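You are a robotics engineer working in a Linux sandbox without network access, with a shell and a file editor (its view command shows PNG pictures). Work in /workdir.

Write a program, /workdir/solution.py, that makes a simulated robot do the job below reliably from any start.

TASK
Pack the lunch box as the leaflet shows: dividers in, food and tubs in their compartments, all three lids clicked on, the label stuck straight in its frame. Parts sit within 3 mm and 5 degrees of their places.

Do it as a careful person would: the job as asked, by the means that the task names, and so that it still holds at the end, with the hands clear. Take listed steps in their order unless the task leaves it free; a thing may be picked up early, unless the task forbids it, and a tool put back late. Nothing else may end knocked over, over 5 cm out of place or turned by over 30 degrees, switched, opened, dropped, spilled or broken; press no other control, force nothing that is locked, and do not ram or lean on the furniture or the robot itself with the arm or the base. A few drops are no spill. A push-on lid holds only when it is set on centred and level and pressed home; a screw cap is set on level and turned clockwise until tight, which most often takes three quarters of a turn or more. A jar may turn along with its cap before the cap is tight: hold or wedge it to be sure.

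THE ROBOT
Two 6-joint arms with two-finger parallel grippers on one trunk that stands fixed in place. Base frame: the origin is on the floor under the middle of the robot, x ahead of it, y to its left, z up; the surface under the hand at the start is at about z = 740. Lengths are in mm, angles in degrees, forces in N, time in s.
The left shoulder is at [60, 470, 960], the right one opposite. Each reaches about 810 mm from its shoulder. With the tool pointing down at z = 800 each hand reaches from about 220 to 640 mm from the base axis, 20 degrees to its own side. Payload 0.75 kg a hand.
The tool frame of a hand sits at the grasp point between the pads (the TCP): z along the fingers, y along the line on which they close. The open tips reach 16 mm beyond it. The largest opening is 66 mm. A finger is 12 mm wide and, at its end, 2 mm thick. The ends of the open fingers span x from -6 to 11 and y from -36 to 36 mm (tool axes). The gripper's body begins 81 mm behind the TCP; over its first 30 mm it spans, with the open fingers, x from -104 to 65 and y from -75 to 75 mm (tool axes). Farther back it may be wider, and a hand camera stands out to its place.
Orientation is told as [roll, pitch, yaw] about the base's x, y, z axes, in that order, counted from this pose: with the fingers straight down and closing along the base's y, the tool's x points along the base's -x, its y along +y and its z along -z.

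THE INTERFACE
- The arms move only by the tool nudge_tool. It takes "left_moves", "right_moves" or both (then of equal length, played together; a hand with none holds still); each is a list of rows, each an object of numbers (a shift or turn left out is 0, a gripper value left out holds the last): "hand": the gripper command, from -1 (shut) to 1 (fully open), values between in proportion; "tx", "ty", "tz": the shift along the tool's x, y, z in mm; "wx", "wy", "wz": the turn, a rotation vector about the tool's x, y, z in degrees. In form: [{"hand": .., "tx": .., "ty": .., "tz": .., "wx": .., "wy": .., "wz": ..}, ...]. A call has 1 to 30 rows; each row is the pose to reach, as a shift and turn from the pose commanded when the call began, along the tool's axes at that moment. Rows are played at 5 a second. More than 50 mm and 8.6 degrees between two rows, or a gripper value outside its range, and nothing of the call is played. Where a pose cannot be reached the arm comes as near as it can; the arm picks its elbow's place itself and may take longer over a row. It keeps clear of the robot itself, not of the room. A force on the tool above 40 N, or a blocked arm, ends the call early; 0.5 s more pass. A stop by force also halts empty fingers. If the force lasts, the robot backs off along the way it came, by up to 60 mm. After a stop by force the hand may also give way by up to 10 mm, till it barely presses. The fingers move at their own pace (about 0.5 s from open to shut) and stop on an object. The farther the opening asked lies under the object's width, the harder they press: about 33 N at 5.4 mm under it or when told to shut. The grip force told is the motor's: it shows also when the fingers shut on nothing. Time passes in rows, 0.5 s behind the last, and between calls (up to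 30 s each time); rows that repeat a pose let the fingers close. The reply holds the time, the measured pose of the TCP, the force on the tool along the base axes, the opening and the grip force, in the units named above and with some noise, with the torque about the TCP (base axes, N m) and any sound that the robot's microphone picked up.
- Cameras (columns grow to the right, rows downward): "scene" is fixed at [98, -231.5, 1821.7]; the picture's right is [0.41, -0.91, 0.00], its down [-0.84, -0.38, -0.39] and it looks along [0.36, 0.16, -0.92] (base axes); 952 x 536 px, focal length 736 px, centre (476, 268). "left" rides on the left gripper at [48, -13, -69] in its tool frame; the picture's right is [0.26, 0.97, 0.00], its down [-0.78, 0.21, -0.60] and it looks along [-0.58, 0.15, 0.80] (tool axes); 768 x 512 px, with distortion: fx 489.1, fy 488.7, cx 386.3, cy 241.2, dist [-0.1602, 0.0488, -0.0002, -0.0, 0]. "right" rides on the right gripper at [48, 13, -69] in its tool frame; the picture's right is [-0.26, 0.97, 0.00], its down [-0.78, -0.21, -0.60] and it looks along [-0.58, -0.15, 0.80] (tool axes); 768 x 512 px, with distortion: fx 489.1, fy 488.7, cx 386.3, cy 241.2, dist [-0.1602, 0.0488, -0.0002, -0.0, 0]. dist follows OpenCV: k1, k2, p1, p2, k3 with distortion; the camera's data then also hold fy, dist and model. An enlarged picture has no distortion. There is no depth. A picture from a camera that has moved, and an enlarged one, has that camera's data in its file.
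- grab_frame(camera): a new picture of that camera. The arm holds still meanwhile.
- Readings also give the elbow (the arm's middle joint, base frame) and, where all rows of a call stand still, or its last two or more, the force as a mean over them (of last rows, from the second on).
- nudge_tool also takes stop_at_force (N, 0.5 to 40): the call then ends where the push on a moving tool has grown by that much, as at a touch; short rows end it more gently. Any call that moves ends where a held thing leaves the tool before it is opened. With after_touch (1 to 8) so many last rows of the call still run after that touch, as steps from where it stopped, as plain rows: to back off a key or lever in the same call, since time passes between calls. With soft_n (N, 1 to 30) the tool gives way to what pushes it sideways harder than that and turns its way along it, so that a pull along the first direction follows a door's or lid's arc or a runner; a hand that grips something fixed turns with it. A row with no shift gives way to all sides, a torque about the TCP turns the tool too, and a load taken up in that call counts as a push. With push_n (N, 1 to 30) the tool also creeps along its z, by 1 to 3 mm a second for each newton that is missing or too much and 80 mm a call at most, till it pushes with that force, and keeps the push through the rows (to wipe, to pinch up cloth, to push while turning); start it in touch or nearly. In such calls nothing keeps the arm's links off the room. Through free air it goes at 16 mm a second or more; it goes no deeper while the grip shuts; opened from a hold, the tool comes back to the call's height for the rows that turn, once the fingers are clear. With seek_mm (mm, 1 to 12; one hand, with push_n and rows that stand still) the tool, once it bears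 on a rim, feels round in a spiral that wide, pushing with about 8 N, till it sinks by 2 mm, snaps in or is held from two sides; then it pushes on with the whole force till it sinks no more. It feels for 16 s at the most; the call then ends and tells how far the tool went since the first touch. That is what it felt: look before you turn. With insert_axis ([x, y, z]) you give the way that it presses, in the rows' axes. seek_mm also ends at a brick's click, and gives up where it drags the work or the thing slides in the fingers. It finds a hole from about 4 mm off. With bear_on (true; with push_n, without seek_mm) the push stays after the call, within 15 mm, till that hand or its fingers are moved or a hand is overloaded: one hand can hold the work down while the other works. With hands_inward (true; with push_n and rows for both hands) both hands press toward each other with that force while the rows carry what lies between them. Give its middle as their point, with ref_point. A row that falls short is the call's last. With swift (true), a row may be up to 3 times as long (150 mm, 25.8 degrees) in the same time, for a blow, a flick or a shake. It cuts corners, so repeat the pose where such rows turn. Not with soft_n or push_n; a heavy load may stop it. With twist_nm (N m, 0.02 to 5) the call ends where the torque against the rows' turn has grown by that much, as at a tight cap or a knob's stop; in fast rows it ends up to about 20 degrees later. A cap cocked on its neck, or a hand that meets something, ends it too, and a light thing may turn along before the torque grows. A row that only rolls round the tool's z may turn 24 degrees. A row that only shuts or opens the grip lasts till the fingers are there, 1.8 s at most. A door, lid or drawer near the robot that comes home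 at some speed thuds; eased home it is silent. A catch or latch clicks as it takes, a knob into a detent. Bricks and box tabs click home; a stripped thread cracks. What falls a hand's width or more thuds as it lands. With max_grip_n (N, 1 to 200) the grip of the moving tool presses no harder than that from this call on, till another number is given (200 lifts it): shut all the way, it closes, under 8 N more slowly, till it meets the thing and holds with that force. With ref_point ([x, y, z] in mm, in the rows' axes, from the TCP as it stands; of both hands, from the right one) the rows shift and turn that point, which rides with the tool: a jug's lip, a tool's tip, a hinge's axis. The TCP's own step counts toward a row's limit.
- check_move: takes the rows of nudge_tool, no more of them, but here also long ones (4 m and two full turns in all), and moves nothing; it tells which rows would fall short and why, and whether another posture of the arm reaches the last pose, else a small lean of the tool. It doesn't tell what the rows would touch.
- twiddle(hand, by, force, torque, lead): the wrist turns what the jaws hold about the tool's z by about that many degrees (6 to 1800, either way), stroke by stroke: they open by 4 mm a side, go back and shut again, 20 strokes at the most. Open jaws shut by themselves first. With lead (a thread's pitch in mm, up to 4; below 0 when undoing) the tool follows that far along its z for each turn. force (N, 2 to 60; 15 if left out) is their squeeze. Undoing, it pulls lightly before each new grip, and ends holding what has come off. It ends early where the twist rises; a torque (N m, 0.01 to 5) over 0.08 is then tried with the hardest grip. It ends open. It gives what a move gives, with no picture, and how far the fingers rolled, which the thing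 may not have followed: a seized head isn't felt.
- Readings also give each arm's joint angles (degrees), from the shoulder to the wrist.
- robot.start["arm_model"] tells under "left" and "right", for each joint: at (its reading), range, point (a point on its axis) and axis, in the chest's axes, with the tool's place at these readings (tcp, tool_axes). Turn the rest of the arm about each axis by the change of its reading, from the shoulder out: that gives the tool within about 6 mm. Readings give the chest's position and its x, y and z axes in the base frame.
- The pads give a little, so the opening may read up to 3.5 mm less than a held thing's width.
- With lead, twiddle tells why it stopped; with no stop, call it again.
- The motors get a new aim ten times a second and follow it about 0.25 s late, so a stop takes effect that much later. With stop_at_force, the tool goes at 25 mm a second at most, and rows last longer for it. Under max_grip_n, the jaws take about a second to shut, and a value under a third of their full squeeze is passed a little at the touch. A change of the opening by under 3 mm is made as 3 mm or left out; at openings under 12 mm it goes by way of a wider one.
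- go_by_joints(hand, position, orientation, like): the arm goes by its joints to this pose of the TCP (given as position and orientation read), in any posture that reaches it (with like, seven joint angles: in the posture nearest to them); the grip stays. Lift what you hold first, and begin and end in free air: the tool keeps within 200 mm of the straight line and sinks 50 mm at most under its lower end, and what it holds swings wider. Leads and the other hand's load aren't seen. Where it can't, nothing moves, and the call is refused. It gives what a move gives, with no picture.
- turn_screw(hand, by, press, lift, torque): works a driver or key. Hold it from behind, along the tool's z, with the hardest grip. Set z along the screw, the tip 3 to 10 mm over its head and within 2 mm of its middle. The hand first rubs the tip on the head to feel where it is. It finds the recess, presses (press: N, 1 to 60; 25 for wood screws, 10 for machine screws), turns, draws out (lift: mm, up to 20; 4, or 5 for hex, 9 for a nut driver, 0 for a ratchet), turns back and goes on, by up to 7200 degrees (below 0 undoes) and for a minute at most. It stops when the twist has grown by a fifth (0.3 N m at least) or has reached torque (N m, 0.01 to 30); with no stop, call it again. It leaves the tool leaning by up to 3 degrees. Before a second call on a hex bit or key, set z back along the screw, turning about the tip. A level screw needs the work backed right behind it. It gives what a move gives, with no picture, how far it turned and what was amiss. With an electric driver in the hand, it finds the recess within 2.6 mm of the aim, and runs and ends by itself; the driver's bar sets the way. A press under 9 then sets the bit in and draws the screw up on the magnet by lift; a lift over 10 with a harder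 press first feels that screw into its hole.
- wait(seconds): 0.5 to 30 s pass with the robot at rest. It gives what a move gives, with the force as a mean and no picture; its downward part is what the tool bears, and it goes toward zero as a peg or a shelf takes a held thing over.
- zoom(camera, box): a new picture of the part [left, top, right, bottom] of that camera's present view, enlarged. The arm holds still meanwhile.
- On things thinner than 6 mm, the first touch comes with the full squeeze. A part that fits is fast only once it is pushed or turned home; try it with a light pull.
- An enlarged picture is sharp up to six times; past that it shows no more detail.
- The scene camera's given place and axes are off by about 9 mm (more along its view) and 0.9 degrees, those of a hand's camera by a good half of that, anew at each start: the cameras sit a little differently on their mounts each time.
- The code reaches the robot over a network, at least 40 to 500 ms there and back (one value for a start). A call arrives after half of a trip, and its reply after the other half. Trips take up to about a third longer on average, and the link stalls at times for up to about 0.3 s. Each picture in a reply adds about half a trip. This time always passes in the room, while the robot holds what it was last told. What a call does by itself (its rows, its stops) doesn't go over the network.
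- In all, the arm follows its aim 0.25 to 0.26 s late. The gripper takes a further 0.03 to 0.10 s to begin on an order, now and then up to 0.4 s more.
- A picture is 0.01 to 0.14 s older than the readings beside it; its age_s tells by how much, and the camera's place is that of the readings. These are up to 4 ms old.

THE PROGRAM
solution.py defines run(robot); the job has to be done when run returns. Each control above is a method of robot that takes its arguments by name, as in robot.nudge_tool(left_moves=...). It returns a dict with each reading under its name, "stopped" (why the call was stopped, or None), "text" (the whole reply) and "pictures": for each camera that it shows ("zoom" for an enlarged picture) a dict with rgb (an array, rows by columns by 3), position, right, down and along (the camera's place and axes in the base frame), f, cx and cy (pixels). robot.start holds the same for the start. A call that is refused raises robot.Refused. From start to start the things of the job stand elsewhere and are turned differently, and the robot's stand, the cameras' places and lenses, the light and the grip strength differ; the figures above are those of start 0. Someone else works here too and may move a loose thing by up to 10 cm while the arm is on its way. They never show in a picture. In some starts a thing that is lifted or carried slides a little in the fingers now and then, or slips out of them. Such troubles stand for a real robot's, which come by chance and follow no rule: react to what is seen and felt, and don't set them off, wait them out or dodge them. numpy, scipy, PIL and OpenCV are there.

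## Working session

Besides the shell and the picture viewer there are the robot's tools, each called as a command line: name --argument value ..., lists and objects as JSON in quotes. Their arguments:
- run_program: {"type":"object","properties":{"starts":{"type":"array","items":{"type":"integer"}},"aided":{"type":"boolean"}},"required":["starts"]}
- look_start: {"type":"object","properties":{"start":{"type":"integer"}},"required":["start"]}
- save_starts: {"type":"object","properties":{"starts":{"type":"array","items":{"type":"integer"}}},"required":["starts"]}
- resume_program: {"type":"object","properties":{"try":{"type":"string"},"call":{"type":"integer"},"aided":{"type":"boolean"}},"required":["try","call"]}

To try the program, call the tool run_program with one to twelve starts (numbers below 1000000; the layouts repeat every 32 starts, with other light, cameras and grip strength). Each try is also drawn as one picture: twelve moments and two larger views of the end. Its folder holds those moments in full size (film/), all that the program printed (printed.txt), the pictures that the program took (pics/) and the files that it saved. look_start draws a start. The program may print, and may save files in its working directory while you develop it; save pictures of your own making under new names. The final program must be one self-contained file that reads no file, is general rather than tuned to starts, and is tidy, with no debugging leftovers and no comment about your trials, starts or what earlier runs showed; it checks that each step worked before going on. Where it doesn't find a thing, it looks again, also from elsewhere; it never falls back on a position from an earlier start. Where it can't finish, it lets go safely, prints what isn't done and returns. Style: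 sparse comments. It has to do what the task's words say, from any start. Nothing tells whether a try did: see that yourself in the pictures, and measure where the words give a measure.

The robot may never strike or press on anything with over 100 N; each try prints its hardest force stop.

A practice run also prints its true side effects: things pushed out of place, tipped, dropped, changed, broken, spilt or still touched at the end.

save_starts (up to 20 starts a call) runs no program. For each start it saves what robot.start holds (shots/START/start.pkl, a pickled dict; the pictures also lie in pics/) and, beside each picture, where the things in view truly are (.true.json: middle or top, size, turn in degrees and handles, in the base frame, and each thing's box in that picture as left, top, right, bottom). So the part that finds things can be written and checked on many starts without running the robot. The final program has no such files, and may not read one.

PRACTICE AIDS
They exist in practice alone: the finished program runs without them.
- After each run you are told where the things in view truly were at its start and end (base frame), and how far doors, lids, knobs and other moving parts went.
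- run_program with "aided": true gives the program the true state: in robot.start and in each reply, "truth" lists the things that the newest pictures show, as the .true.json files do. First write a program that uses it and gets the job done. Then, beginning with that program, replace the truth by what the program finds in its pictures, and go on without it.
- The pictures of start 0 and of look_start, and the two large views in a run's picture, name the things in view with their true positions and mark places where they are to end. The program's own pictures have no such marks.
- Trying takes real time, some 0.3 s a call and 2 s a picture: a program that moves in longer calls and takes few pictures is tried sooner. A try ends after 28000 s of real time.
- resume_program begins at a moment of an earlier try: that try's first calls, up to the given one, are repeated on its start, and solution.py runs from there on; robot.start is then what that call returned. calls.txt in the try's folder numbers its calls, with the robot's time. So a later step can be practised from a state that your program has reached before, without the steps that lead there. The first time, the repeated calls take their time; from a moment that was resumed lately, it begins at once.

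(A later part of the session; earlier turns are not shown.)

```bash
cd /workdir && cat > /tmp/s109.txt <<'E'
461 307 -114 -100 307 -114 300 -153 314 -73 364 -40 -99 350 -121 80 259 -23 297 -29 350 -223 317 -199 357 -186 264 -107 250 -186 307 -114 -100
462 414 -158 -6 414 -158 454 -162 373 -153 338 -106 -7 420 -113 -6 326 -212 330 -173 496 -141 519 -108 483 -102 409 -201 489 -208 413 -158 -6
463 369 -249 -91 369 -249 368 -290 370 -209 413 -169 -90 412 -250 -90 345 -167 305 -167 428 -349 392 -330 427 -312 326 -248 323 -331 368 -249 -91
464 361 -163 176 361 -163 401 -166 320 -160 283 -114 -4 363 -121 -4 277 -181 275 -221 464 -110 442 -143 426 -107 357 -206 438 -213 360 -164 -4
465 373 -123 -91 373 -123 371 -164 374 -83 417 -43 -92 417 -123 -91 351 -43 311 -41 431 -225 395 -203 433 -186 328 -123 327 -204 373 -124 -90
466 444 -188 -90 444 -188 444 -229 444 -148 488 -109 -90 486 -189 -90 420 -108 380 -108 504 -288 469 -270 504 -250 401 -189 400 -270 444 -188 -90
467 345 -7 89 345 -6 344 -47 346 34 390 73 -91 388 -8 -91 322 74 283 75 405 -109 368 -88 405 -69 303 -5 300 -86 345 -8 -91
468 336 -171 -101 336 -171 343 -131 329 -211 394 -100 78 379 -180 -100 327 -88 288 -80 379 -281 345 -256 385 -242 293 -163 278 -243 336 -172 -101
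469 364 -240 -176 364 -240 324 -243 404 -238 282 -203 4 361 -197 3 285 -270 286 -311 441 -209 420 -175 458 -172 366 -284 447 -279 362 -241 4
470 377 -76 -92 377 -76 376 -116 379 -35 422 4 -91 420 -77 -92 357 6 316 8 434 -178 399 -157 435 -138 333 -74 331 -155 377 -76 -92
471 314 -92 -80 314 -92 321 -132 308 -52 343 -5 -80 356 -84 -81 239 -23 278 -16 352 -166 386 -142 393 -180 272 -100 285 -178 315 -92 -80
E
python3 dev/score2.py /tmp/s109.txt; ls runs/109_start460 runs/109_start467; cat runs/109_start460/printed.txt; echo ------; cat runs/109_start467/printed.txt
```

```text
461 worst as rounded 1.8 croq; best box pose 1.5 [] angle 1.0
462 worst as rounded 2.3 rib; best box pose 2.2 [('rib', [1.5, 1.6])] angle 1.0
463 worst as rounded 2.5 bite; best box pose 2.1 [('bite', [0.4, -2.1])] angle 1.0
464 worst as rounded 2.0 bite; best box pose 1.6 [] angle 0.0
465 worst as rounded 2.5 bite; best box pose 2.2 [('bite', [-1.7, -1.5])] angle 1.0
466 worst as rounded 2.1 croq; best box pose 1.6 [] angle 0.0
467 worst as rounded 1.9 radish; best box pose 1.8 [] angle 0.0
468 worst as rounded 1.8 bite; best box pose 1.2 [] angle 1.0
469 worst as rounded 2.6 roll; best box pose 2.1 [('croq', [2.1, -0.5]), ('roll', [-1.5, -1.5])] angle 1.0
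470 worst as rounded 2.1 bite; best box pose 1.8 [] angle 1.0
471 worst as rounded 1.8 bite; best box pose 1.8 [] angle 1.0
runs/109_start460:
calls.txt
film
film.png
pics
printed.txt
solution.py

runs/109_start467:
calls.txt
film
film.png
pics
printed.txt
solution.py
Trying again: the chicken bite isn't where it was.
Trying again: the big lid isn't where it was.
Not finished: the croquette isn't to be found. Still to do: croquette, rib, chicken bite, chicken bite, chicken bite, rice roll, closed tub, closed tub, big lid, label.
------
Trying again: the short divider doesn't meet the wall.
Trying again: the left hand was stopped.
Trying again: the left hand was stopped on its way.
Trying again: the left hand was stopped on its way.
Trying again: the left hand was stopped on its way.
Not finished: the label isn't seen over its frame. Still to do: label.
Trying again: the right hand was stopped on its way.
Trying again: the right hand was stopped on its way.
Trying again: the right hand was stopped on its way.
Trying again: the left hand was stopped on its way.
Trying again: the left hand was stopped on its way.
Trying again: the left hand was stopped on its way.
```

View /workdir/runs/109_start460/film.png

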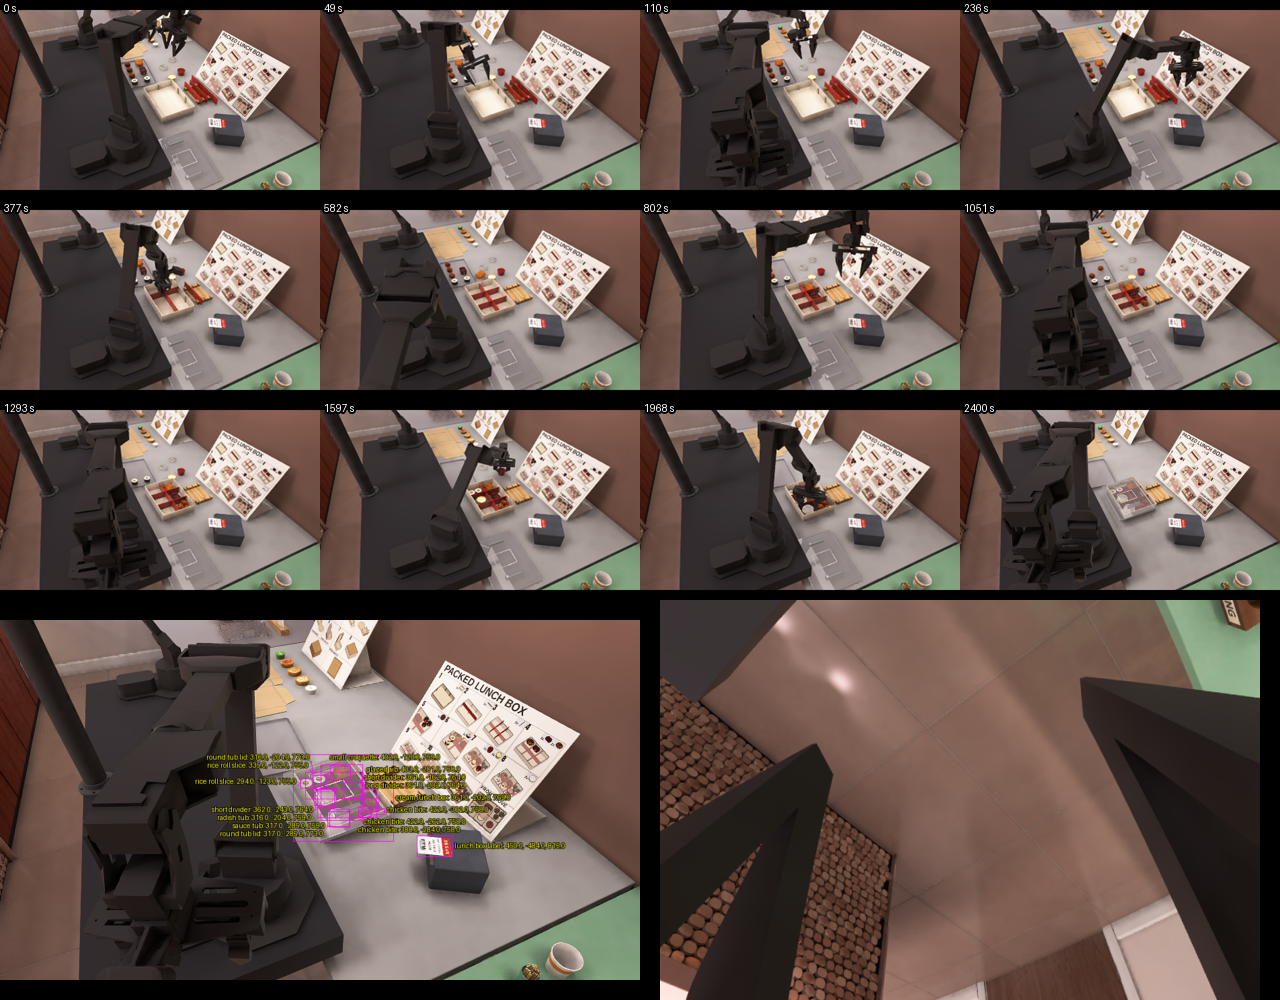

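View /workdir/runs/109_start467/film.png

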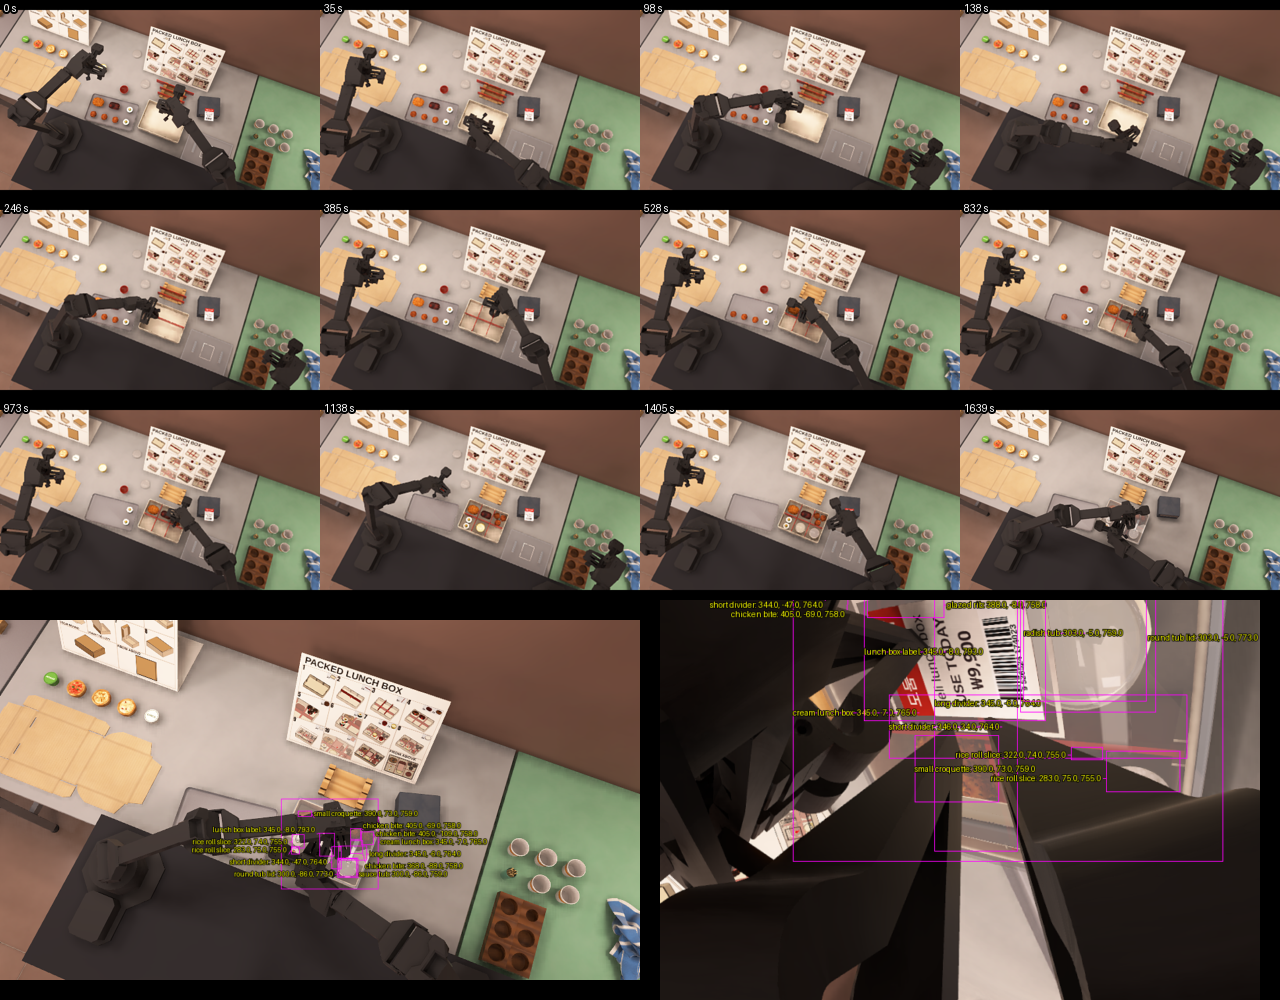

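```bash
cd /workdir && cat src/80_lids.py
```

```text
# ---------------------------------------------------------------- lids and label

TIP = np.array([2.5, 0.0, 16.2])
# The label bends at its thirds; it is pinched this deep at its near end.
FOLD, DEPTH = 70 / 3, 10.5
# How far it draws back as it is let go.
SLACK = 0.5


def pinch(turn, flip):
    """The tool's pose about the label's near fold."""
    R = rz(90 + turn) @ np.array([[0.0, 0, 1], [1, 0, 0], [0, 1, 0]]) @ rz(flip)
    return Pose([0, DEPTH - FOLD, 0], R) * Pose(-TIP)


def peeling(label, grip, slope):
    """The opening, and the tool's poses: before the label, round its end, bending that up, gripping it, and lifted."""
    tangent, fold = np.tan(np.radians(slope)), label * Pose([0, FOLD - 35, 0], rx(-slope))
    depth = 8.5 + 4.5 * tangent
    gap = depth * tangent + 10.5
    around = fold * Pose(rx(slope) @ [0, -FOLD, 0] + [0, FOLD + depth - DEPTH, gap / 2 - 4.5]) * grip
    rise = 4.5 * np.hypot(1, tangent) + FOLD * np.sin(max(0, np.radians(slope) - np.arcsin(min(1, gap / 2 / FOLD))))
    return gap, around * Pose([0, 0, -22]), around, around.up(rise), fold * grip, (fold * grip).up(22)


def laying(frame, grip, steep, slope):
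    """The tool's pose at which the label's far edge lies on its line and its far third has this slope.

    Below zero that third lies flat and the middle one comes down too.
    """
    far, middle = max(slope, 0), max((steep + 1.9 * slope) / 2.9, 2)
    return frame * Pose([0, 35, 0] + (rx(-far) + rx(-middle)) @ [0, -FOLD, 0], rx(-steep)) * grip


def level(pose, z):
    return standing(*pose.p[:2], z, pose.yaw)


class Job(Packer):
    def fingertips(self, point):
        """The arm and the tool's pose that best put the shut fingers on a point from above."""
        options = []
        for arm, pitch in itertools.product(self.arms, (0, 10, 20, 30)):
            tool = Pose(point, rz(bearing(point - arm.shoulder)) @ ry(-pitch) @ DOWNWARD) * Pose(-TIP)
            found = reach_cost(arm, tool, 40)
            if found:
                options.append((found[0] + pitch / 4, len(options), arm, tool))
        if not options:
            raise Failed("no hand reaches the place to press")
        return min(options)[2:]

    def poise(self, point):
        arm, tool = self.fingertips(point)
        for _ in range(3):
            try:
                self.travel(arm, tool.up(22), gap=0, level=CARRY + 15)
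                arm.go(tool.up(7), speed=40)
                arm.settle(tool.up(7), 1.0, TIP, 1.5, 1.5)
                return arm, tool
            except Mishap as mishap:
                mishap.report()
                self.park(arm)
        raise Failed("the %s hand doesn't get to where it has to press" % arm.side)

    def snaps(self):
        return sum(arm.snaps for arm in self.arms)

    def press(self, point, most):
        """Presses harder and harder on a point until something snaps."""
        arm, tool = self.poise(point)
        q, snaps = arm.joints(tool, arm.q, 0.5, 0.0), arm.snaps
        for force in range(0, most + 1, 5):
            start, end = arm.command, arm.pressing(q, TIP, force)
            done = arm.send([start + (end - start) * part for part in (0.4, 0.8, 1.0)])
            dbg("      press", force, tool.to(arm.pose), arm.force)
            if arm.snaps > snaps or not done:
                break
        arm.send([arm.pressing(q, TIP, 0)] * done + [q])
        arm.go(tool.up(20), speed=50)
        self.park(arm)

    def clicked_on(self, lid):
        """Sets a lid on and presses it. Returns whether it was heard to snap."""
        snaps = self.snaps()
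        self.fetch(lid)
        view = self.inside_view() if lid.kind is TUB_LID else self.scene(lid.pose.p, 140)
        self.resight(view, lid, 10, 4)
        dbg("   lid lies", lid.place.to(lid.seat), true_seat(lid))
        if lid.miss()[0] < (5 if lid.kind is TUB_LID else 20):
            self.press(lid.pose(UP * lid.kind.height), 15 if self.snaps() > snaps else 50)
        return self.snaps() > snaps

    def cap(self, tub, contents):
        """Clicks a round lid on a tub; from then on the two are one thing."""
        lid = self.of_kind(TUB_LID)[0]
        for _ in range(5):
            lid.place = tub.seat.up(25.5)
            if self.clicked_on(lid):
                self.things.remove(lid)
                tub.kind, tub.seat = CAPPED_TUB, level(lid.seat, FLOOR)
                tub.limit, tub.placings = 1.6, 0
                self.inspect()
                return self.pack(contents)
            self.fetch(lid, aside=True)
            self.inspect()
            self.pack(contents)
        raise Failed("the lid doesn't click on the %s" % tub.kind.name)

    def make_room(self, contents):
        """Draws the box by its far wall off the robot's platform, if the big lid would meet that."""
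        for _ in range(3):
            lack = 13 - PLATFORM.distance(self.box.pose(BIG_LID.hull)).min()
            if lack < 0:
                return
            side = max(np.r_[np.eye(3)[:2], -np.eye(3)[:2]], key=lambda way: self.box.pose.R[0] @ way)
            arm, tool = self.poise(self.box.pose(side * (BOX - 17) + [0, 20 * side[0], BOX[2] - 8]))
            outward = self.box.pose.R @ side
            arm.go(tool, tool.shifted(outward * (lack + 19)), speed=15, free=False)
            dbg("   drawn", lack, tool.to(arm.pose), arm.force)
            arm.go(arm.pose.shifted(-6 * outward), speed=15)
            self.park(arm)
            self.inspect()
            self.pack(contents)

    def close(self):
        """Clicks the big lid on; from then on the box is known by the lid's frame."""
        lid = self.of_kind(BIG_LID)[0]
        for _ in range(5):
            if self.clicked_on(lid):
                yaw = self.box.pose.yaw
                self.things = self.of_kind(LABEL)
                self.box.kind = CLOSED_BOX
                self.box.put(standing(*lid.pose.p[:2], TABLE, yaw + wrap(lid.pose.yaw - yaw, 180)))
                return
            lid.put(lid.pose.up(TABLE + BOX[2] - 2.5 - lid.pose.p[2]), self.box)
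        raise Failed("the big lid doesn't click on")

    def frame(self):
        return self.box.pose.up(CLOSED_BOX.height)

    def label_plan(self, label):
        """The arm, its grip, and how steep the label's end is as it is taken and as it is laid."""
        solids = self.solids(label) + [Solid(standing(0, 0, 0), 2000, 2000, TABLE)]

        def cost(arm, tools, gap):
            joints = [arm.joints(tool, None, 10, 6) for tool in tools]
            span = min(norm(tool([0, 0, -arm.hand]) - arm.shoulder) for tool in tools)
            if any(q is None for q in joints) or span < 220 or np.ptp(joints, axis=0).max() > 70:
                return np.inf
            points = hand_points(round(gap))
            room = clearance(tools, points[points[:, 2] < -25], solids).min()
            bend = min(abs(q[4]) for q in joints)
            if room < 6 or bend < 11:
                return np.inf
            return (max(0, 18 - room) ** 2 / 12 + max(0, 22 - bend) ** 2 / 15 + max(0, 235 - span) / 5
                    + (joints[0][5] / 150) ** 4)

        options = []
        for arm, turn, flip in itertools.product(self.arms, (0, -12, 12, -24, 24), (180, 0)):
            grip = pinch(turn, flip)
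            takes = [(cost(arm, poses, gap) + ((slope - 25) / 14) ** 2, slope) for slope in range(15, 56, 5)
                     for gap, *poses in [peeling(label.pose, grip, slope)]]
            lays = [(cost(arm, [laying(self.frame(), grip, steep, slope) for slope in (steep, -90)], 8)
                     + ((steep - 55 - flip / 30) / 14) ** 2, steep) for steep in range(55, 86, 5)]
            (take, slope), (lay, steep) = min(takes), min(lays)
            options.append((take + lay + (turn / 12) ** 2, len(options), arm, grip, slope, steep))
        dbg("label plan", min(options)[:2], min(options)[4:])
        if min(options)[0] == np.inf:
            raise Failed("the label can't be brought to its frame")
        return min(options)[2:]

    def peel(self, label, arm, grip, slope):
        gap, before = peeling(label.pose, grip, slope)[:2]
        self.travel(arm, before, gap=gap, level=CARRY + 30)
        view = self.glance(arm)
        # At so flat an angle its print is easily taken for its edge, so the fit starts from several heights.
        fits = [fit_pose(LABEL, label.pose.up(z), [view], [4, 4, 3, 0.5, 0.5, 2], 9.0) for z in (0, -3, 3, -6, 6)]
        pose, fitting, visible = max(fits, key=lambda fit: fit[1] - 0.006 * norm(fit[0].p - label.pose.p))
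        dbg("   label", label.pose.to(pose), "fit %.2f vis %.2f" % (fitting, visible), truth_of("label"))
        if fitting < 0.6 or visible < 0.25 or norm(pose.p - label.pose.p) > 12:
            raise Mishap("the label isn't where it was")
        _, before, around, bending, gripping, lifted = peeling(pose, grip, slope)
        arm.go(before, around * Pose([0, 0, -7]), speed=30)
        arm.settle(around * Pose([0, 0, -7]), 1.5, TIP, 1.5, 1.5)
        done = arm.go(around, bending, gripping, speed=25, free=False)
        dbg("   pinch", gripping.to(arm.pose), arm.width, self.glance(arm) and truth_of("label"))
        if not done or arm.set_gap(0, slack=False) > 2.5:
            arm.set_gap(gap)
            arm.go(before, speed=25, free=False)
            raise Mishap("the fingers missed the label")
        dbg("   pinched", gripping.to(arm.pose), arm.width, self.glance(arm) and truth_of("label"))
        arm.go(lifted, speed=20, free=False)

    def frame_seen(self, view, frame):
        """The frame's pose by its thin lines, near the given one, or None."""
        lines, top = view.ridges(6, frame.p), Pose(UP * CLOSED_BOX.height)
        box = frame * top.inv()
        # One edge of a line is easily taken for the other, so the fit starts from all sides.
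        guesses = [box * Pose([x, y, 0]) for x, y in ((0, 0), (-2.5, 0), (2.5, 0), (0, -2.5), (0, 2.5))]
        guesses += [pose for _, pose in search(lines, CLOSED_BOX, box.p, 12, box.p[2], box.yaw, 3, True)[:1]]
        fits = [fit_pose(CLOSED_BOX, guess, [lines], [2, 2, 0.5, 0.02, 0.02, 2], 2.5, guess * top) for guess in guesses]
        box, fitting, visible = max(fits, key=lambda fit: fit[1] - 0.015 * norm(fit[0].p - box.p))
        dbg("      frame", (frame.inv() * box * top).p, "%.1f fit %.2f vis %.2f" % ((frame.inv() * box).yaw, fitting, visible))
        return box * top if fitting > 0.45 and visible > 0.1 else None

    def label_miss(self, view, frame, slope):
        """Where the label would come to lie, in the frame's axes, by its red band."""
        edge = Pose([0, BAND.half[1], 0])
        tilted = Pose(R=rx(-slope)) * edge.inv()
        band = frame * Pose([0, 35, 0]) * tilted
        for _, pose in search(view, BAND, band.p, 18, band.p[2], band.yaw, 12)[:2]:
            line = frame * level(frame.inv() * pose * edge, 0)
            sigma = [4, 4, 0.4, 5 if slope else 1, 1, 5]
            band, fitting, visible = fit_pose(BAND, line * tilted, [view], sigma, 4.0, line)
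            miss = level(frame.inv() * band * edge, 0) * Pose([0, -35, 0])
            dbg("      band", miss.p, "%.1f tilt %.0f fit %.2f vis %.2f" % (miss.yaw, band.tilt, fitting, visible), truth_of("label"), truth_of("cream"))
            if fitting > 0.6 and visible > 0.4:
                return miss
        raise Mishap("the label isn't seen over its frame")

    def steer(self, arm, grip, steep, frame, creep):
        """Steers the label while only its far edge touches. Returns the frame, the one to aim at and the true grip."""
        aim, slope, height = frame, max(20, steep - 40), frame.p[2]
        arm.go(laying(aim, grip, steep, steep), speed=25)
        for step in range(8):
            tool, lifted = (laying(aim, grip, steep, angle) for angle in (slope, steep))
            arm.go(tool, speed=25)
            arm.settle(tool, 0.7 if step else 2.0, TIP, 1.2, 0.8)
            view, before = self.glance(arm), frame
            frame = self.frame_seen(view, level(frame, height)) or frame
            miss = self.label_miss(view, frame, slope).shifted([0, creep, 0])
            # What the label is off along its length comes of how deep it is gripped.
            aim = level(arm.pose * tool.inv() * aim, frame.p[2]) * miss.inv()
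            deeper = np.array([0, (frame.inv() * aim).p[1], 0])
            aim, grip = aim * Pose(-deeper), grip.shifted(deeper)
            if slope < 18 and norm(miss.p) < 1.1 and abs(miss.yaw) < 1.7:
                break
            # If the box has come along, the glue has taken hold.
            if step and norm((frame.p - before.p)[:2]) > 1.5:
                arm.go(lifted.up(2), speed=20, free=False)
            slope = 14
        return level(frame, height), aim, grip

    def lay(self, label, arm, grip, steep):
        """Lowers the label into its frame and lets go if it lies right; else peels it off again."""
        frame, creep, grip = self.frame(), 0.0, grip.shifted([0, -3.5, 0])
        for landing in range(6):
            self.travel(arm, laying(frame, grip, steep, steep).up(12), label,
                        (Pose([0, FOLD - 35, 0]) * grip).inv(), level=CARRY + 30 * (landing == 0))
            frame = self.frame_seen(self.glance(arm), level(frame, self.frame().p[2]))
            if not frame:
                raise Mishap("the frame isn't where it was")
            frame, aim, grip = self.steer(arm, grip, steep, frame, creep)
            tools = [laying(aim, grip, steep, slope) for slope in (steep, 14, 6, 0, -12, -90)]
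            arm.go(*tools[2:], speed=15, free=False)
            view = self.glance(arm)
            frame = self.frame_seen(view, frame) or frame
            miss = self.label_miss(view, frame, 0).shifted([0, -SLACK, 0])
            if max(norm(miss.p) / 3, abs(miss.yaw) / 5) > 0.5 + 0.12 * min(landing, 4):
                creep += 0.7 * miss.p[1]
                arm.go(*tools[-2::-1], speed=15, free=False)
            elif self.stays(arm, tools[-1], frame):
                self.box.put(level(frame, TABLE))
                return label.put(self.frame(), self.box)
        raise Mishap("the label doesn't come to lie straight")

    def stays(self, arm, tool, frame):
        """Lets go of the label and returns whether it stays on the lid; if it clings to a finger, grips it again."""
        arm.set_gap(8, slack=False)
        away = tool.shifted(frame.R @ [0, -9, 0]) * Pose([0, 0, -12])
        arm.go(away, speed=15)
        arm.go(away.up(20), speed=20)
        view = self.glance(arm)
        try:
            if norm(self.label_miss(view, self.frame_seen(view, frame) or frame, 0).p) < 7:
                return True
        except Mishap:
            pass
        arm.set_gap(0)
        return False

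    def rub_down(self):
        spots = [self.frame()([x, y, 0]) for y in (FOLD, 0, -FOLD) for x in (-12, 12)]
        arm, first = self.poise(spots[0])
        commands = []
        for spot in spots:
            tool = first.shifted(spot - spots[0])
            above, q = (arm.joints(tool.up(height), arm.q, 0.5, 0.0) for height in (8, 0))
            commands += [above] * 2 + [arm.pressing(q, TIP, force) for force in (0, 6, 10, 10, 10, 0)] + [above]
        arm.send(commands)
        arm.go(tool.up(25), speed=50)
        self.park(arm)

    def stick(self):
        label, peeled = self.of_kind(LABEL)[0], False
        for _ in range(4):
            checkpoint(self)
            try:
                self.track_box()
                peeled = peeled and not self.resight(self.scene(label.pose.p, 90), label, 14, 4)
                if not peeled:
                    self.update(label)
                    arm, grip, slope, steep = self.label_plan(label)
                    self.peel(label, arm, grip, slope)
                    peeled = True
                self.lay(label, arm, grip, steep)
                break
            except Mishap as mishap:
                mishap.report()
                self.park(self.right)
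                self.park(self.left)
        else:
            raise Failed("the label isn't on the lid")
        self.rub_down()
        view = self.track_box()
        miss = self.label_miss(view, self.frame_seen(view, self.frame()) or self.frame(), 0)
        if norm(miss.p) > 3 or abs(miss.yaw) > 5:
            raise Failed("the label doesn't lie straight in its frame")

    def undone(self):
        return [thing.kind.name for thing in self.things
                if thing.kind in (TUB_LID, BIG_LID, LABEL) or thing.miss()[0] > 3 or thing.miss()[1] > 5]

    def let_go(self):
        """Sets down whatever a hand still holds and takes the hands away."""
        for arm in self.arms:
            try:
                if arm.gap == 0 and arm.width > 0.8:
                    arm.go(arm.pose.up(TABLE + 8 - arm.pose(TIP)[2]), speed=25, free=False, stop_at_force=8)
                    arm.set_gap(min(OPENING, arm.width + 12))
                self.park(arm)
            except (Failed, self.robot.Refused):
                continue

    def run(self):
        contents = [thing for thing in self.things if thing.kind not in (TUB_LID, BIG_LID, LABEL)]
        self.calibrate()
        self.survey()
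        self.pack(contents)
        for tub in self.of_kind(RADISH, SAUCE):
            self.cap(tub, contents)
        self.make_room(contents)
        self.close()
        self.stick()
        self.things = contents
        if self.undone():
            raise Failed("the box is closed and labelled, but not all in it lies in its place")


def leaflet():
    """The things in the order of packing. X runs along the box to the right, Y to the back."""
    return [Thing(LONG), Thing(SHORT, -40.5, yaw=90), Thing(SHORT, 40.5, yaw=90),
            Thing(CROQUETTE, -81, 43.5), Thing(RIB, 0, 43.5),
            Thing(BITE, 61.5, 61.3), Thing(BITE, 100.5, 61.3), Thing(BITE, 81, 25.3),
            Thing(ROLL, -81, -63.5), Thing(ROLL, -81, -23.5),
            Thing(RADISH, 0, -43.5), Thing(SAUCE, 81, -43.5), Thing(TUB_LID), Thing(TUB_LID),
            Thing(BIG_LID, z=BOX[2] - SKIRT), Thing(LABEL)]


def run(robot):
    job = Job(robot, leaflet())
    try:
        job.run()
        print("The lunch box is packed, closed and labelled.")
    except Exception as reason:
        print("Not finished: %s. Still to do: %s." % (reason, ", ".join(job.undone())))
        job.let_go()
```

```bash
cd /workdir && wc -l runs/109_start467/calls.txt && tail -60 runs/109_start467/calls.txt | cut -c1-200; echo; tail -60 runs/109_start460/calls.txt | cut -c1-200
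```

```text
793 runs/109_start467/calls.txt
734 1528.6 s nudge_tool
735 1531.5 s nudge_tool
736 1534.8 s nudge_tool
737 1536.1 s nudge_tool
738 1537.8 s go_by_joints
739 1541.5 s nudge_tool
740 1542.0 s grab_frame
741 1544.3 s nudge_tool
742 1547.0 s nudge_tool
743 1548.1 s nudge_tool
744 1549.2 s nudge_tool
745 1549.7 s grab_frame
746 1551.9 s nudge_tool
747 1553.0 s nudge_tool
748 1554.2 s nudge_tool
749 1554.6 s grab_frame
750 1559.2 s nudge_tool
751 1559.6 s grab_frame
752 1561.9 s nudge_tool
753 1564.8 s nudge_tool
754 1567.5 s nudge_tool
755 1568.0 s grab_frame
756 1572.9 s nudge_tool
757 1575.5 s nudge_tool
758 1577.2 s nudge_tool
759 1578.3 s nudge_tool
760 1579.4 s nudge_tool
761 1580.6 s nudge_tool
762 1581.7 s nudge_tool
763 1582.8 s nudge_tool
764 1584.0 s nudge_tool
765 1585.1 s nudge_tool
766 1586.2 s nudge_tool
767 1587.3 s nudge_tool
768 1588.5 s nudge_tool
769 1589.6 s nudge_tool
770 1595.0 s nudge_tool
771 1599.4 s nudge_tool
772 1601.9 s nudge_tool
773 1603.7 s nudge_tool
774 1604.8 s nudge_tool
775 1605.9 s nudge_tool
776 1607.3 s nudge_tool
777 1608.5 s nudge_tool
778 1609.6 s nudge_tool
779 1610.7 s nudge_tool
780 1614.1 s nudge_tool
781 1615.6 s nudge_tool
782 1616.8 s nudge_tool
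783 1618.0 s nudge_tool
784 1619.1 s nudge_tool
785 1619.5 s zoom
786 1620.5 s zoom
787 1630.1 s zoom
788 1632.2 s nudge_tool
789 1633.6 s nudge_tool
790 1635.0 s nudge_tool
791 1636.1 s nudge_tool
792 1637.3 s nudge_tool
793 1638.5 s nudge_tool

923 2234.5 s nudge_tool
924 2241.8 s nudge_tool
925 2243.5 s nudge_tool
926 2246.0 s nudge_tool
927 2246.1 s grab_frame
928 2253.0 s nudge_tool
929 2255.5 s nudge_tool
930 2260.7 s nudge_tool
931 2263.2 s nudge_tool
932 2265.5 s nudge_tool
933 2265.6 s grab_frame
934 2272.5 s nudge_tool
935 2274.6 s nudge_tool
936 2281.2 s nudge_tool
937 2283.5 s nudge_tool
938 2285.2 s nudge_tool
939 2285.3 s grab_frame
940 2292.2 s nudge_tool
941 2293.5 s nudge_tool
942 2300.0 s nudge_tool
943 2302.5 s nudge_tool
944 2304.6 s nudge_tool
945 2304.8 s grab_frame
946 2311.3 s nudge_tool
947 2315.5 s nudge_tool
948 2317.8 s nudge_tool
949 2317.9 s grab_frame
950 2323.0 s nudge_tool
951 2328.4 s nudge_tool
952 2330.4 s nudge_tool
953 2330.6 s grab_frame
954 2336.1 s nudge_tool
955 2340.0 s nudge_tool
956 2342.7 s nudge_tool
957 2342.9 s grab_frame
958 2347.9 s nudge_tool
959 2352.3 s nudge_tool
960 2354.3 s nudge_tool
961 2354.5 s grab_frame
962 2359.0 s nudge_tool
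963 2362.5 s nudge_tool
964 2364.8 s nudge_tool
965 2364.9 s grab_frame
966 2369.2 s nudge_tool
967 2370.1 s zoom
968 2373.6 s nudge_tool
969 2373.8 s zoom
970 2378.2 s nudge_tool
971 2378.4 s zoom
972 2381.8 s nudge_tool
973 2382.0 s zoom
974 2387.4 s nudge_tool
975 2387.6 s zoom
976 2388.4 s zoom
977 2393.7 s nudge_tool
978 2393.9 s zoom
979 2397.5 s nudge_tool
980 2397.7 s zoom
981 2398.6 s zoom
982 2399.5 s zoom
```

```bash
cd /workdir && cat src/60_cell.py
```

```text
# ---------------------------------------------------------------- seeing and moving

FOOD = (CROQUETTE, RIB, BITE, ROLL)
SMALL = FOOD + (RADISH, SAUCE, TUB_LID, CAPPED_TUB)
# Where to look first: the middle and half size of a part of the table, counted from the box.
ZONES = [((235, 0), (115, 250), (LONG, SHORT)), ((-40, 365), (150, 195), FOOD),
         ((195, 210), (225, 135), (SAUCE, RADISH, TUB_LID)), ((215, 445), (205, 125), (SAUCE, RADISH, TUB_LID)),
         ((85, -295), (200, 120), (LABEL, BIG_LID))]
CARRY = TABLE + 64
BERTH = 34.0
FLOORS = {LONG: 6.0, SHORT: 6.0, CROQUETTE: FLOOR, RIB: FLOOR, BITE: FLOOR, ROLL: FLOOR, LABEL: 75.5}


class Cell:
    """The robot with its calibrated cameras, and what it knows of the things."""

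    def __init__(self, robot, things):
        self.robot, self.things = robot, things
        self.right, self.left = self.arms = [Arm(robot, "right"), Arm(robot, "left")]
        self.scene_pose = told_pose(robot.start["pictures"]["scene"])
        self.scene_white = np.ones(3)
        self.wide = View(robot.start["pictures"]["scene"], self.scene_pose)
        self.home = self.tray = None
        self.box = Thing(LUNCH_BOX)
        self.fixtures, self.leaflet, self.backdrop = [], [], []

    def of_kind(self, *kinds):
        return [thing for thing in self.things if thing.kind in kinds]

    def solids(self, *without):
        solids = self.fixtures + [PLATFORM]
        if self.box.kind is CLOSED_BOX:
            solids += [solid_of(CLOSED_BOX, self.box.pose)]
            solids += [Solid(self.box.pose * Pose([x, 0, CLOSED_BOX.height]), 7, 38, 16) for x in HANDLES]
        elif self.box.pose:
            solids += walls(self.box.pose, *BOX, 3)
        if self.tray:
            solids += walls(self.tray, *TRAY, 5)
        return solids + [solid_of(thing.kind, thing.pose)
                         for thing in self.things if thing.pose and thing not in without]

    def route(self, arm, start, end, points, load=None):
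        """A way by the joints that keeps these points of the tool off the back of the table and above the things."""
        def margin(path, points, solids):
            poses = [arm.forward(q) for p, r in zip([start] + path, path) for q in (p, (p + r) / 2)]
            poses.append(arm.forward(end))
            room = clearance(poses, points, solids, BERTH)
            gone = np.cumsum([0, *np.linalg.norm(np.diff([pose.p for pose in poses], axis=0), axis=1)])
            # The farther it is from either end, the farther the hand may stray.
            needed = np.min([room[k] + 0.15 * (np.abs(gone - gone[k]) - 40).clip(0) for k in (0, -1)], 0)
            return (room + 2 - needed.clip(max=BERTH)).min()

        solids = self.solids(load) + [Solid(standing(0, 0, 0), 2000, 2000, TABLE)]
        if self.box.pose:
            solids.append(solid_of(LUNCH_BOX, self.box.pose))
        back = self.leaflet + self.backdrop
        tuck = least((0, 0.06, 0.12, 0.2, 0.3, 0.45, 0.6), lambda tuck: min(
            (margin(arm.arc(start, end, tuck, 0), points[::4], [solid]) for solid in back), default=0))
        lift = least((0, 1.5, 3, 5, 8, 12, 18, 26),
                     lambda lift: margin(arm.arc(start, end, tuck, lift), points, solids))
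        return arm.arc(start, end, tuck, lift)

    def aloft(self, arm, q, points, level):
        """The posture above q in which these points of the tool clear a level, drawn in as far as that takes."""
        pose = arm.forward(q)
        rise = level - pose(points)[:, 2].min()
        if rise < 3:
            return q
        inward = unit((arm.shoulder - pose.p) * [1, 1, 0])
        for back in range(0, 200, 3):
            high = arm.joints(pose.up(rise).shifted(inward * back), q, 2, 1)
            if high is not None:
                return high
        raise Failed("the %s hand can't rise" % arm.side)

    def upright(self, arm, start, via, end):
        """A straight way between two postures, by way of a third if that lies off it."""
        a, b, c = (arm.forward(q) for q in (start, via, end))
        if norm(np.cross(b.p - a.p, unit(c.p - a.p))) < 1:
            return arm.line(c, 95, start)
        return arm.line(b, 95, start) + arm.line(c, 95, via)

    def travel(self, arm, goal, load=None, held=None, gap=None, level=CARRY):
        """Rises, goes by the joints and comes down on a pose or posture; held is the load's pose in tool axes."""
        end = arm.joints(goal, None, 1, 1) if isinstance(goal, Pose) else goal
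        if end is None:
            raise OutOfReach(arm)
        points = hand_points(round(max(arm.gap, arm.width, gap or 0)))
        if load:
            points = np.vstack([points, held(surface(load.kind))])
        (clear, first), (ready, last) = ((self.aloft(arm, q, points, CARRY), self.aloft(arm, q, points, level))
                                         for q in (arm.q, end))
        rise, way = self.upright(arm, arm.q, clear, first), self.route(arm, first, last, points, load)
        done = True
        # Rows are relative, so a long way ends well off its aim unless it is gone in legs, each from new readings.
        for _ in range(4 * (goal is not end)):
            leg = [q for q in way if arm.apart(q, last) > 110 and arm.apart(q, first) < 500]
            if len(leg) < 5 or not done:
                break
            done = arm.track(rise + self.route(arm, first, leg[-1], points, load), gap)
            dbg("      way", arm.forward(leg[-1]).to(arm.pose))
            rise, first, way = [], arm.q, self.route(arm, arm.q, last, points, load)
        descent = self.upright(arm, last, ready, end) if last is not end else []
        if not (done and arm.track(rise + way + descent, gap)) or arm.apart(arm.q, end) > 30:
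            raise Mishap("the %s hand was stopped on its way" % arm.side)
        dbg("      came", arm.forward(end).to(arm.pose)) if goal is not end else 0

    def box_area(self):
        return (self.box.pose.p, 105 + 35 * np.abs(self.box.pose.R[:2, 0])) if self.box.pose else BOX_AREA

    def park(self, arm, *area):
        """Takes an arm to a near rest in which it leaves an area, or else the box, in the scene camera's sight."""
        arm.offset, points = arm.calibrated, spread(*(area or self.box_area()))
        posture = min(RESTS, key=lambda q: self.covering(arm, q, points)
                      + np.abs(q - arm.q)[:2] @ [1e-4, 3e-4] + 0.02 * (q[1] > 0))
        for _ in range(3):
            if np.abs(arm.q - posture).max() < 4:
                return
            try:
                self.travel(arm, posture, level=CARRY + 15)
            except Mishap as mishap:
                mishap.report()

    def masked(self, view, own=None):
        for arm in self.arms:
            for part in arm_parts(arm, arm.q)[:4 if arm is own else None]:
                view.hide(part, 5 if own else 4 * view.pixels_per_mm(part[0]))
        if not own:
            dark = np.uint8(view.rgb.max(2) < 0.62 * view.brightness)
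            dark = cv2.morphologyEx(dark, cv2.MORPH_CLOSE, np.ones((11, 11)))
            view.hidden &= cv2.dilate(dark, np.ones((7, 7))) > 0
        return view

    def covering(self, arm, q, points):
        """The share of these points that the arm would hide from the scene camera."""
        view = copy.copy(self.wide)
        view.pose, view.hidden = self.scene_pose, np.zeros(view.grey.shape, bool)
        for part in arm_parts(arm, q):
            view.hide(part, 2)
        return 1 - view.shows(points).mean()

    def scene(self, centre=None, half=None):
        """The scene camera's view, enlarged round a place if one is given; arms at rest make way for that."""
        if centre is not None:
            for arm in self.arms:
                if np.abs(RESTS - arm.q).max(1).min() < 4:
                    self.park(arm, centre, half)
            uv = np.clip(self.wide.project(spread(centre, half), self.scene_pose), 0, self.wide.size)
            if np.ptp(uv, axis=0).min() > 20:
                reply = self.robot.zoom(camera="scene", box=[int(v) for v in np.r_[uv.min(0), uv.max(0)]])
                view = View(reply["pictures"]["zoom"], self.scene_pose, self.scene_white)
                return self.masked(view)
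        self.wide = View(self.robot.grab_frame(camera="scene")["pictures"]["scene"], self.scene_pose, self.scene_white)
        return self.masked(self.wide)

    def glance(self, arm):
        picture = arm.picture()
        return self.masked(View(picture, arm.pose * arm.mount, arm.white), arm)

    def trimmed_glance(self, arm, *covers):
        """A glance, after which the arm's offsets suit its posture by what it sees of the rim and the dividers."""
        view = self.glance(arm)
        blocked, start = view.hidden.copy(), view.pose
        for points in covers:
            view.hide(points, 10)
        red, grey = (cv2.GaussianBlur(image, (0, 0), 1.0) for image in
                     (vividness(view.rgb, 1, view.brightness) / 0.3, view.grey / (0.08 * view.brightness)))
        marks = [(grey, rim_outline(self.box.pose, start.p))]
        for thing in self.things:
            if thing.slotted:
                edges = silhouette(thing.kind.hull, thing.pose.inv()(start.p), 3.0)
                marks.append((red, placed(thing.pose, edges[:, edges[0, :, 2] > 30])))
            elif thing.box:
                view.hide(thing.pose(thing.kind.hull), 8)
        parts = [(view, image, 0.25,
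                  lambda y, outline=outline: placed(start * (arm.forward(arm.q + y) * arm.mount).inv(), outline))
                 for image, outline in marks]
        sigma = np.array([0.12, 0.1, 0.12, 0.25, 0.25, 0.25])
        x, _, hits, in_sight = fit_edges(parts, sigma, (20, 10, 5, 3), slack=2.0)
        dbg("   trim", arm.pose.to(arm.forward(arm.q + x)), hits, in_sight)
        if hits > max(25, 0.25 * in_sight) and norm(x / sigma) < 7:
            arm.offset = arm.offset + x
        view.pose, view.hidden = arm.pose * arm.mount, blocked
        return view

    def scene_on_box(self, box):
        """Where the scene camera is if the box stands as given, or None."""
        close, fits = rim_ridges(self.scene(box.p, 160), box), []
        rim = placed(box, LUNCH_BOX.outline(box, close.pose.p))
        for guess in best_shifts(close, rim, 48, 3.0, range(-60, 61, 15)):
            close.pose = guess
            fits.append(fit_camera(close, close.grey, rim, 0.01, (12, 6, 3, 2, 2), [9, 9, 16, 0.5, 0.5, 0.7]))
        pose, _, hits, in_sight = max(fits, key=lambda fit: fit[2] - 5 * (fit is not fits[0]))
        dbg("   scene", self.scene_pose.to(pose), hits, in_sight)
        return pose if hits > 0.8 * max(in_sight, 200) else None

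    def calibrate(self):
        for shift, part in ((0, 1), (0, 0.6), (-130, 0.6), (130, 0.6), (0, 1)):
            for arm in self.arms:
                self.park(arm, BOX_AREA[0] + [0, shift, 0], part * BOX_AREA[1])
            box = find_box(self.scene())
            before = box and self.scene_on_box(box)
            if not before:
                continue
            self.scene_white = table_tint(self.wide, box)
            # The camera's place is told better than its aim.
            offset = (self.scene_pose.p - before.p) * [1, 1, 0]
            box, before = box.shifted(offset), before.shifted(offset)
            self.scene_pose = before
            self.box.put(box)
            self.home = box.p
            self.furnish()
            calibration, agreed = Calibration(self.arms, box), True
            for arm in self.arms:
                agreed = calibration.run(arm, self.route) and agreed
                self.park(arm)
            dbg("calibration", calibration.x, np.linalg.norm(calibration.errors(calibration.x), axis=1), calibration.apply(calibration.x), [a.play for a in self.arms])
            after = self.scene_on_box(box)
            rim = box(RIM[0])
            if agreed and after and np.abs((before.inv()(rim) - after.inv()(rim))[:, :2]).max() < 1.5:
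                self.box.put(calibration.box)
                self.home = calibration.box.p
                self.scene_pose = calibration.box * box.inv() * after
                return
        raise Failed("the cameras couldn't be calibrated on the box")

    def taken(self, kind, pose, by):
        """Whether another thing is known to stand there."""
        others = [thing for thing in self.things
                  if thing.pose and thing is not by and not thing.slotted and abs(thing.pose.p[2] - pose.p[2]) < 15]
        return any(Solid(thing.pose, *thing.kind.half, 100, thing.kind.corner).distance(pose.p + 20 * UP)
                   < max(10, kind.half[1] / 3) for thing in others)

    def sight(self, view, thing, candidates):
        """The first of a search's candidates that is free and fits the thing's outline, or None."""
        for score, pose in candidates[:8]:
            pose = score > 0.22 and not self.taken(thing.look, pose, thing) and thing.look.traced(view, pose)
            if pose:
                return pose
        return None

    def resight(self, view, thing, reach, turn):
        """Corrects the pose of a thing that stands about where it did. Returns whether it is seen."""
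        candidates = search(view, thing.look, thing.pose.p, reach, thing.pose.p[2], thing.pose.yaw, turn, True)
        pose = self.sight(view, thing, candidates)
        if pose:
            thing.put(Pose(pose.p, thing.pose.R) if thing.kind.round or not turn else pose, thing.box)
        return bool(pose)

    def resight_box(self, view, reach, turn, enough=0.78):
        """The same for the box, which is known by thin bright lines and more likely than not stands where it did."""
        kind, before = self.box.kind, self.box.pose
        view = rim_ridges(view, before) if kind is LUNCH_BOX else view.ridges(5, before.p)
        guesses = [before] + [pose for _, pose in search(view, kind, before.p, reach, TABLE, before.yaw, turn)[:3]]
        fits = [fit_pose(kind, guess, [view], reach=2.5) for guess in guesses]
        pose, fitting, visible = max(fits, key=lambda fit: fit[1] * (fit[2] > 0.2)
                                     - norm(fit[0].p - before.p) / (20 * reach))
        dbg("      sight box", pose.p, "%.1f score 1 fit %.2f vis %.2f" % (pose.yaw, fitting, visible), truth_of("cream"))
        if fitting > 0.78 and visible > 0.2:
            self.box.put(standing(*pose.p[:2], TABLE, pose.yaw))
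        return fitting > enough and visible > 0.2

    def box_view(self):
        return self.scene(*self.box_area())

    def track_box(self):
        """A close view of the box; finds it anew if it has been moved."""
        for attempt in range(4):
            view = self.box_view()
            if self.resight_box(view, 12, 4):
                return view
            for arm in self.arms * (attempt == 1):
                self.park(arm)
            self.resight_box(self.scene(self.box.pose.p, 260), 130, 50)
        raise Failed("the box isn't to be found")

    @property
    def overhead(self):
        return looks_down(self.scene_pose.p, self.home)

    def from_above(self, x=0.0):
        """A hand camera's view into the box from above this place along it, or None."""
        for _ in range(2):
            view = self.overlook(self.box.pose([x, 0, 0]), 395, self.box.pose.yaw)
            seen = view and sight_rim(view, self.box.pose, 24, 1.5)
            dbg("   above", view and seen and view.pose.to(seen[0]))
            if seen:
                view.pose = seen[0]
                return view
        return None

    def inside_view(self):
        """Tracks the box and returns a view into it from above."""
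        view = self.track_box()
        return not self.overhead and self.from_above() or view

    def floor_at(self, p):
        for pose, half in ((self.box.pose, BOX), (self.tray, TRAY)):
            if pose and (np.abs(pose.inv()(p))[:2] < half[:2]).all():
                return TABLE + FLOOR
        return TABLE

    def seek(self, view, thing, centre, half):
        """Looks for a lost thing in a view. Returns whether it is found."""
        kind, yaw = thing.kind, thing.last.yaw if thing.last else -90
        floor = TABLE + FLOORS.get(kind, 0.0) * (kind in (LONG, SHORT, LABEL))
        if kind is BIG_LID and norm(centre[:2] - self.box.pose.p[:2]) < 130:
            floor = TABLE + BOX[2] - 2.5
        pose = self.sight(view, thing, search(view, kind, centre, half, floor, yaw))
        if not pose:
            return False
        sight = pose(UP * kind.level) - view.pose.p
        pose = pose.shifted(sight * (max(floor, self.floor_at(pose.p)) - floor) / sight[2])
        inside = (np.abs(self.box.pose.inv()(pose.p))[:2] < BOX[:2]).all()
        thing.put(pose, self.box if inside else None)
        return True

    def overlook(self, centre, distance=320, yaw=None):
        """A hand camera's view of a place from above, or None. What lies along yaw shows between the fingers."""
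        target, points = np.r_[centre[:2], TABLE], hand_points(OPENING)
        arms = sorted(self.arms, key=lambda arm: norm(arm.shoulder - target))
        for lean, arm in itertools.product((0, 8, 16, 28, 42), arms):
            outward = bearing(target - arm.shoulder)
            R = rz(outward + (wrap(yaw - outward, 180) if yaw is not None else 0)) @ ry(-lean) @ rz(-90) @ DOWNWARD
            tool = Pose(target, R) * Pose([-arm.mount.p[1], 0, -distance]) * arm.mount.inv()
            if reach_cost(arm, tool, 0) and clearance([tool], points, self.solids() + self.leaflet)[0] > 25:
                try:
                    self.travel(arm, tool, gap=OPENING)
                    return self.glance(arm)
                except Mishap:
                    return None
                finally:
                    self.park(arm)
        return None

    def lookouts(self, thing):
        """Views of where a thing was last seen, where its kind is laid out and farther round, each with its area."""
        areas = [(thing.last.p[:2], np.array([130, 130]))] if thing.last else []
        areas += [(self.home[:2] + shift, np.add(half, 60)) for shift, half, kinds in ZONES if thing.kind in kinds]
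        by_scene = ((self.scene(centre, half + thing.kind.half[0]), centre, half) for centre, half in areas)
        by_hand = ((self.overlook(centre + half * corner), centre + half * corner, 0.7 * half)
                   for centre, half in areas for corner in [(0, 0), *itertools.product((-0.45, 0.45), repeat=2)])
        farther = ((self.scene(centre, 150), centre, 115) for shift in itertools.product((0, -220, 220), repeat=2)
                   if thing.last and any(shift) for centre in [thing.last.p[:2] + shift])
        return itertools.chain(*(by_scene, by_hand)[::1 if self.overhead else -1], farther)

    def find(self, thing):
        for arm in self.arms:
            self.park(arm)
        if not any(view and self.seek(view, thing, centre, half) for view, centre, half in self.lookouts(thing)):
            raise Failed("the %s isn't to be found" % thing.kind.name)
        if thing.box and thing.kind in FOOD and elbow_room(thing.kind, [thing.pose], self.solids(thing))[0] < -3.5:
            self.measure_height(thing)

    def measure_height(self, thing):
        """A fallen thing may have come to lie on others; views from two more sides show how high."""
        views = [view for view in (self.inside_view(), self.from_above(-80), self.from_above(80)) if view]
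        sight = thing.pose(UP * thing.kind.level) - views[0].pose.p
        fits = [fit_pose(thing.look, thing.pose.shifted(sight * (FLOOR + rise - thing.seat.p[2]) / sight[2]), views,
                         [3, 3, 8, 0.01, 0.01, 8], 3.0) for rise in (0, 12, 24, 36)]
        dbg("   heights", [(self.box.pose.inv()(fit[0](UP * thing.kind.height / 2)).round(1).tolist(), round(fit[1], 2)) for fit in fits], [(self.box.pose.inv()(t[0]).round(1), t[2]) for t in truth_of("", thing.pose.p + 25 * UP)])
        pose = max(fits, key=lambda fit: fit[1])[0]
        thing.put(pose.up(max(0, TABLE + FLOOR - pose.p[2])), self.box)

    def find_lost(self):
        for thing in self.things:
            if not thing.pose:
                self.find(thing)

    def update(self, thing):
        """Makes sure of where a loose thing and its neighbours stand; if it is lost, they may have gone with it."""
        last = thing.pose or thing.last
        centre, yaw = last.p, None if thing.kind.round else last.yaw
        view = not self.overhead and self.overlook(centre, 320, yaw) or self.scene(centre, 130)
        for other in self.things:
            if other.pose and not other.box and norm((other.pose.p - centre)[:2]) < 110:
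                if other.shown(view) > 0.9 and not self.resight(view, other, 6 if self.overhead else 14, 4):
                    other.lose()
        self.find_lost()

    def survey(self):
        for shift, half, kinds in ZONES:
            centre, half = self.home[:2] + shift, np.array(half, float)
            view = self.scene(centre, half + 25)
            for kind in kinds:
                missing = [thing for thing in self.of_kind(kind) if not thing.pose]
                candidates = missing and search(view, kind, centre, half, TABLE + FLOORS.get(kind, 0.0), -90,
                                                30 if isinstance(kind, Divider) else 90)
                for thing in missing:
                    thing.put(self.sight(view, thing, candidates))
        self.furnish()
        self.find_lost()
        self.furnish()

    def furnish(self):
        """Places the tray, the rack and the dispenser by the things that they hold, and the leaflet behind the rack."""
        food = [thing.pose.p[:2] for thing in self.of_kind(*FOOD) if thing.pose]
        if len(food) > 4:
            centre, size, angle = cv2.minAreaRect(np.float32(food))
            self.tray = standing(*centre, TABLE, angle + 90 * (size[0] < size[1]))
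        dividers = [thing.pose for thing in self.of_kind(LONG, SHORT) if thing.pose]
        dividers = dividers or [standing(*self.home[:2] + ZONES[0][0], TABLE, -90)]
        middle, back = np.mean([pose.p for pose in dividers], 0), max(pose.p[0] for pose in dividers) + 60
        self.fixtures = [Solid(standing(*middle[:2], TABLE, dividers[0].yaw), 72, 50, 17)]
        self.leaflet = [Solid(Pose([back, middle[1], TABLE], ry(15)) * Pose([50, 0, 0]), 50, 270, 320)]
        self.backdrop = [Solid(Pose([back - 15, 0, TABLE], ry(15)) * Pose([500, 0, 0]), 500, 2000, 900)]
        label = self.of_kind(LABEL)[0]
        if label.pose:
            if label.pose.R[0, 1] < 0:
                label.put(label.pose * Pose(R=rz(180)))
            self.fixtures.append(Solid(label.pose * Pose([0, 53, TABLE - label.pose.p[2]]), 59, 55, 75))


def least(options, margin):
    """The first option that leaves a margin, or else the one that comes nearest to it."""
    margins = []
    for option in options:
        margins.append(margin(option))
        if margins[-1] >= 0:
            return option
    return options[np.argmax(margins - 0.5 * np.arange(len(options)))]


def spread(centre, half):
    """Points all over a rectangle of the table, on it and as high as the box."""
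    return block(*(np.linspace(-h, h, 13) for h in np.broadcast_to(half, 2)), (0, 60)) + np.r_[centre[:2], TABLE]


def surface(kind):
    """Points on a thing's surface."""
    if len(kind.hull) > 8:
        return kind.hull[::2]
    return block(*(np.linspace(-h, h, int(h / 8) + 2) for h in kind.half), (0, kind.height))
```

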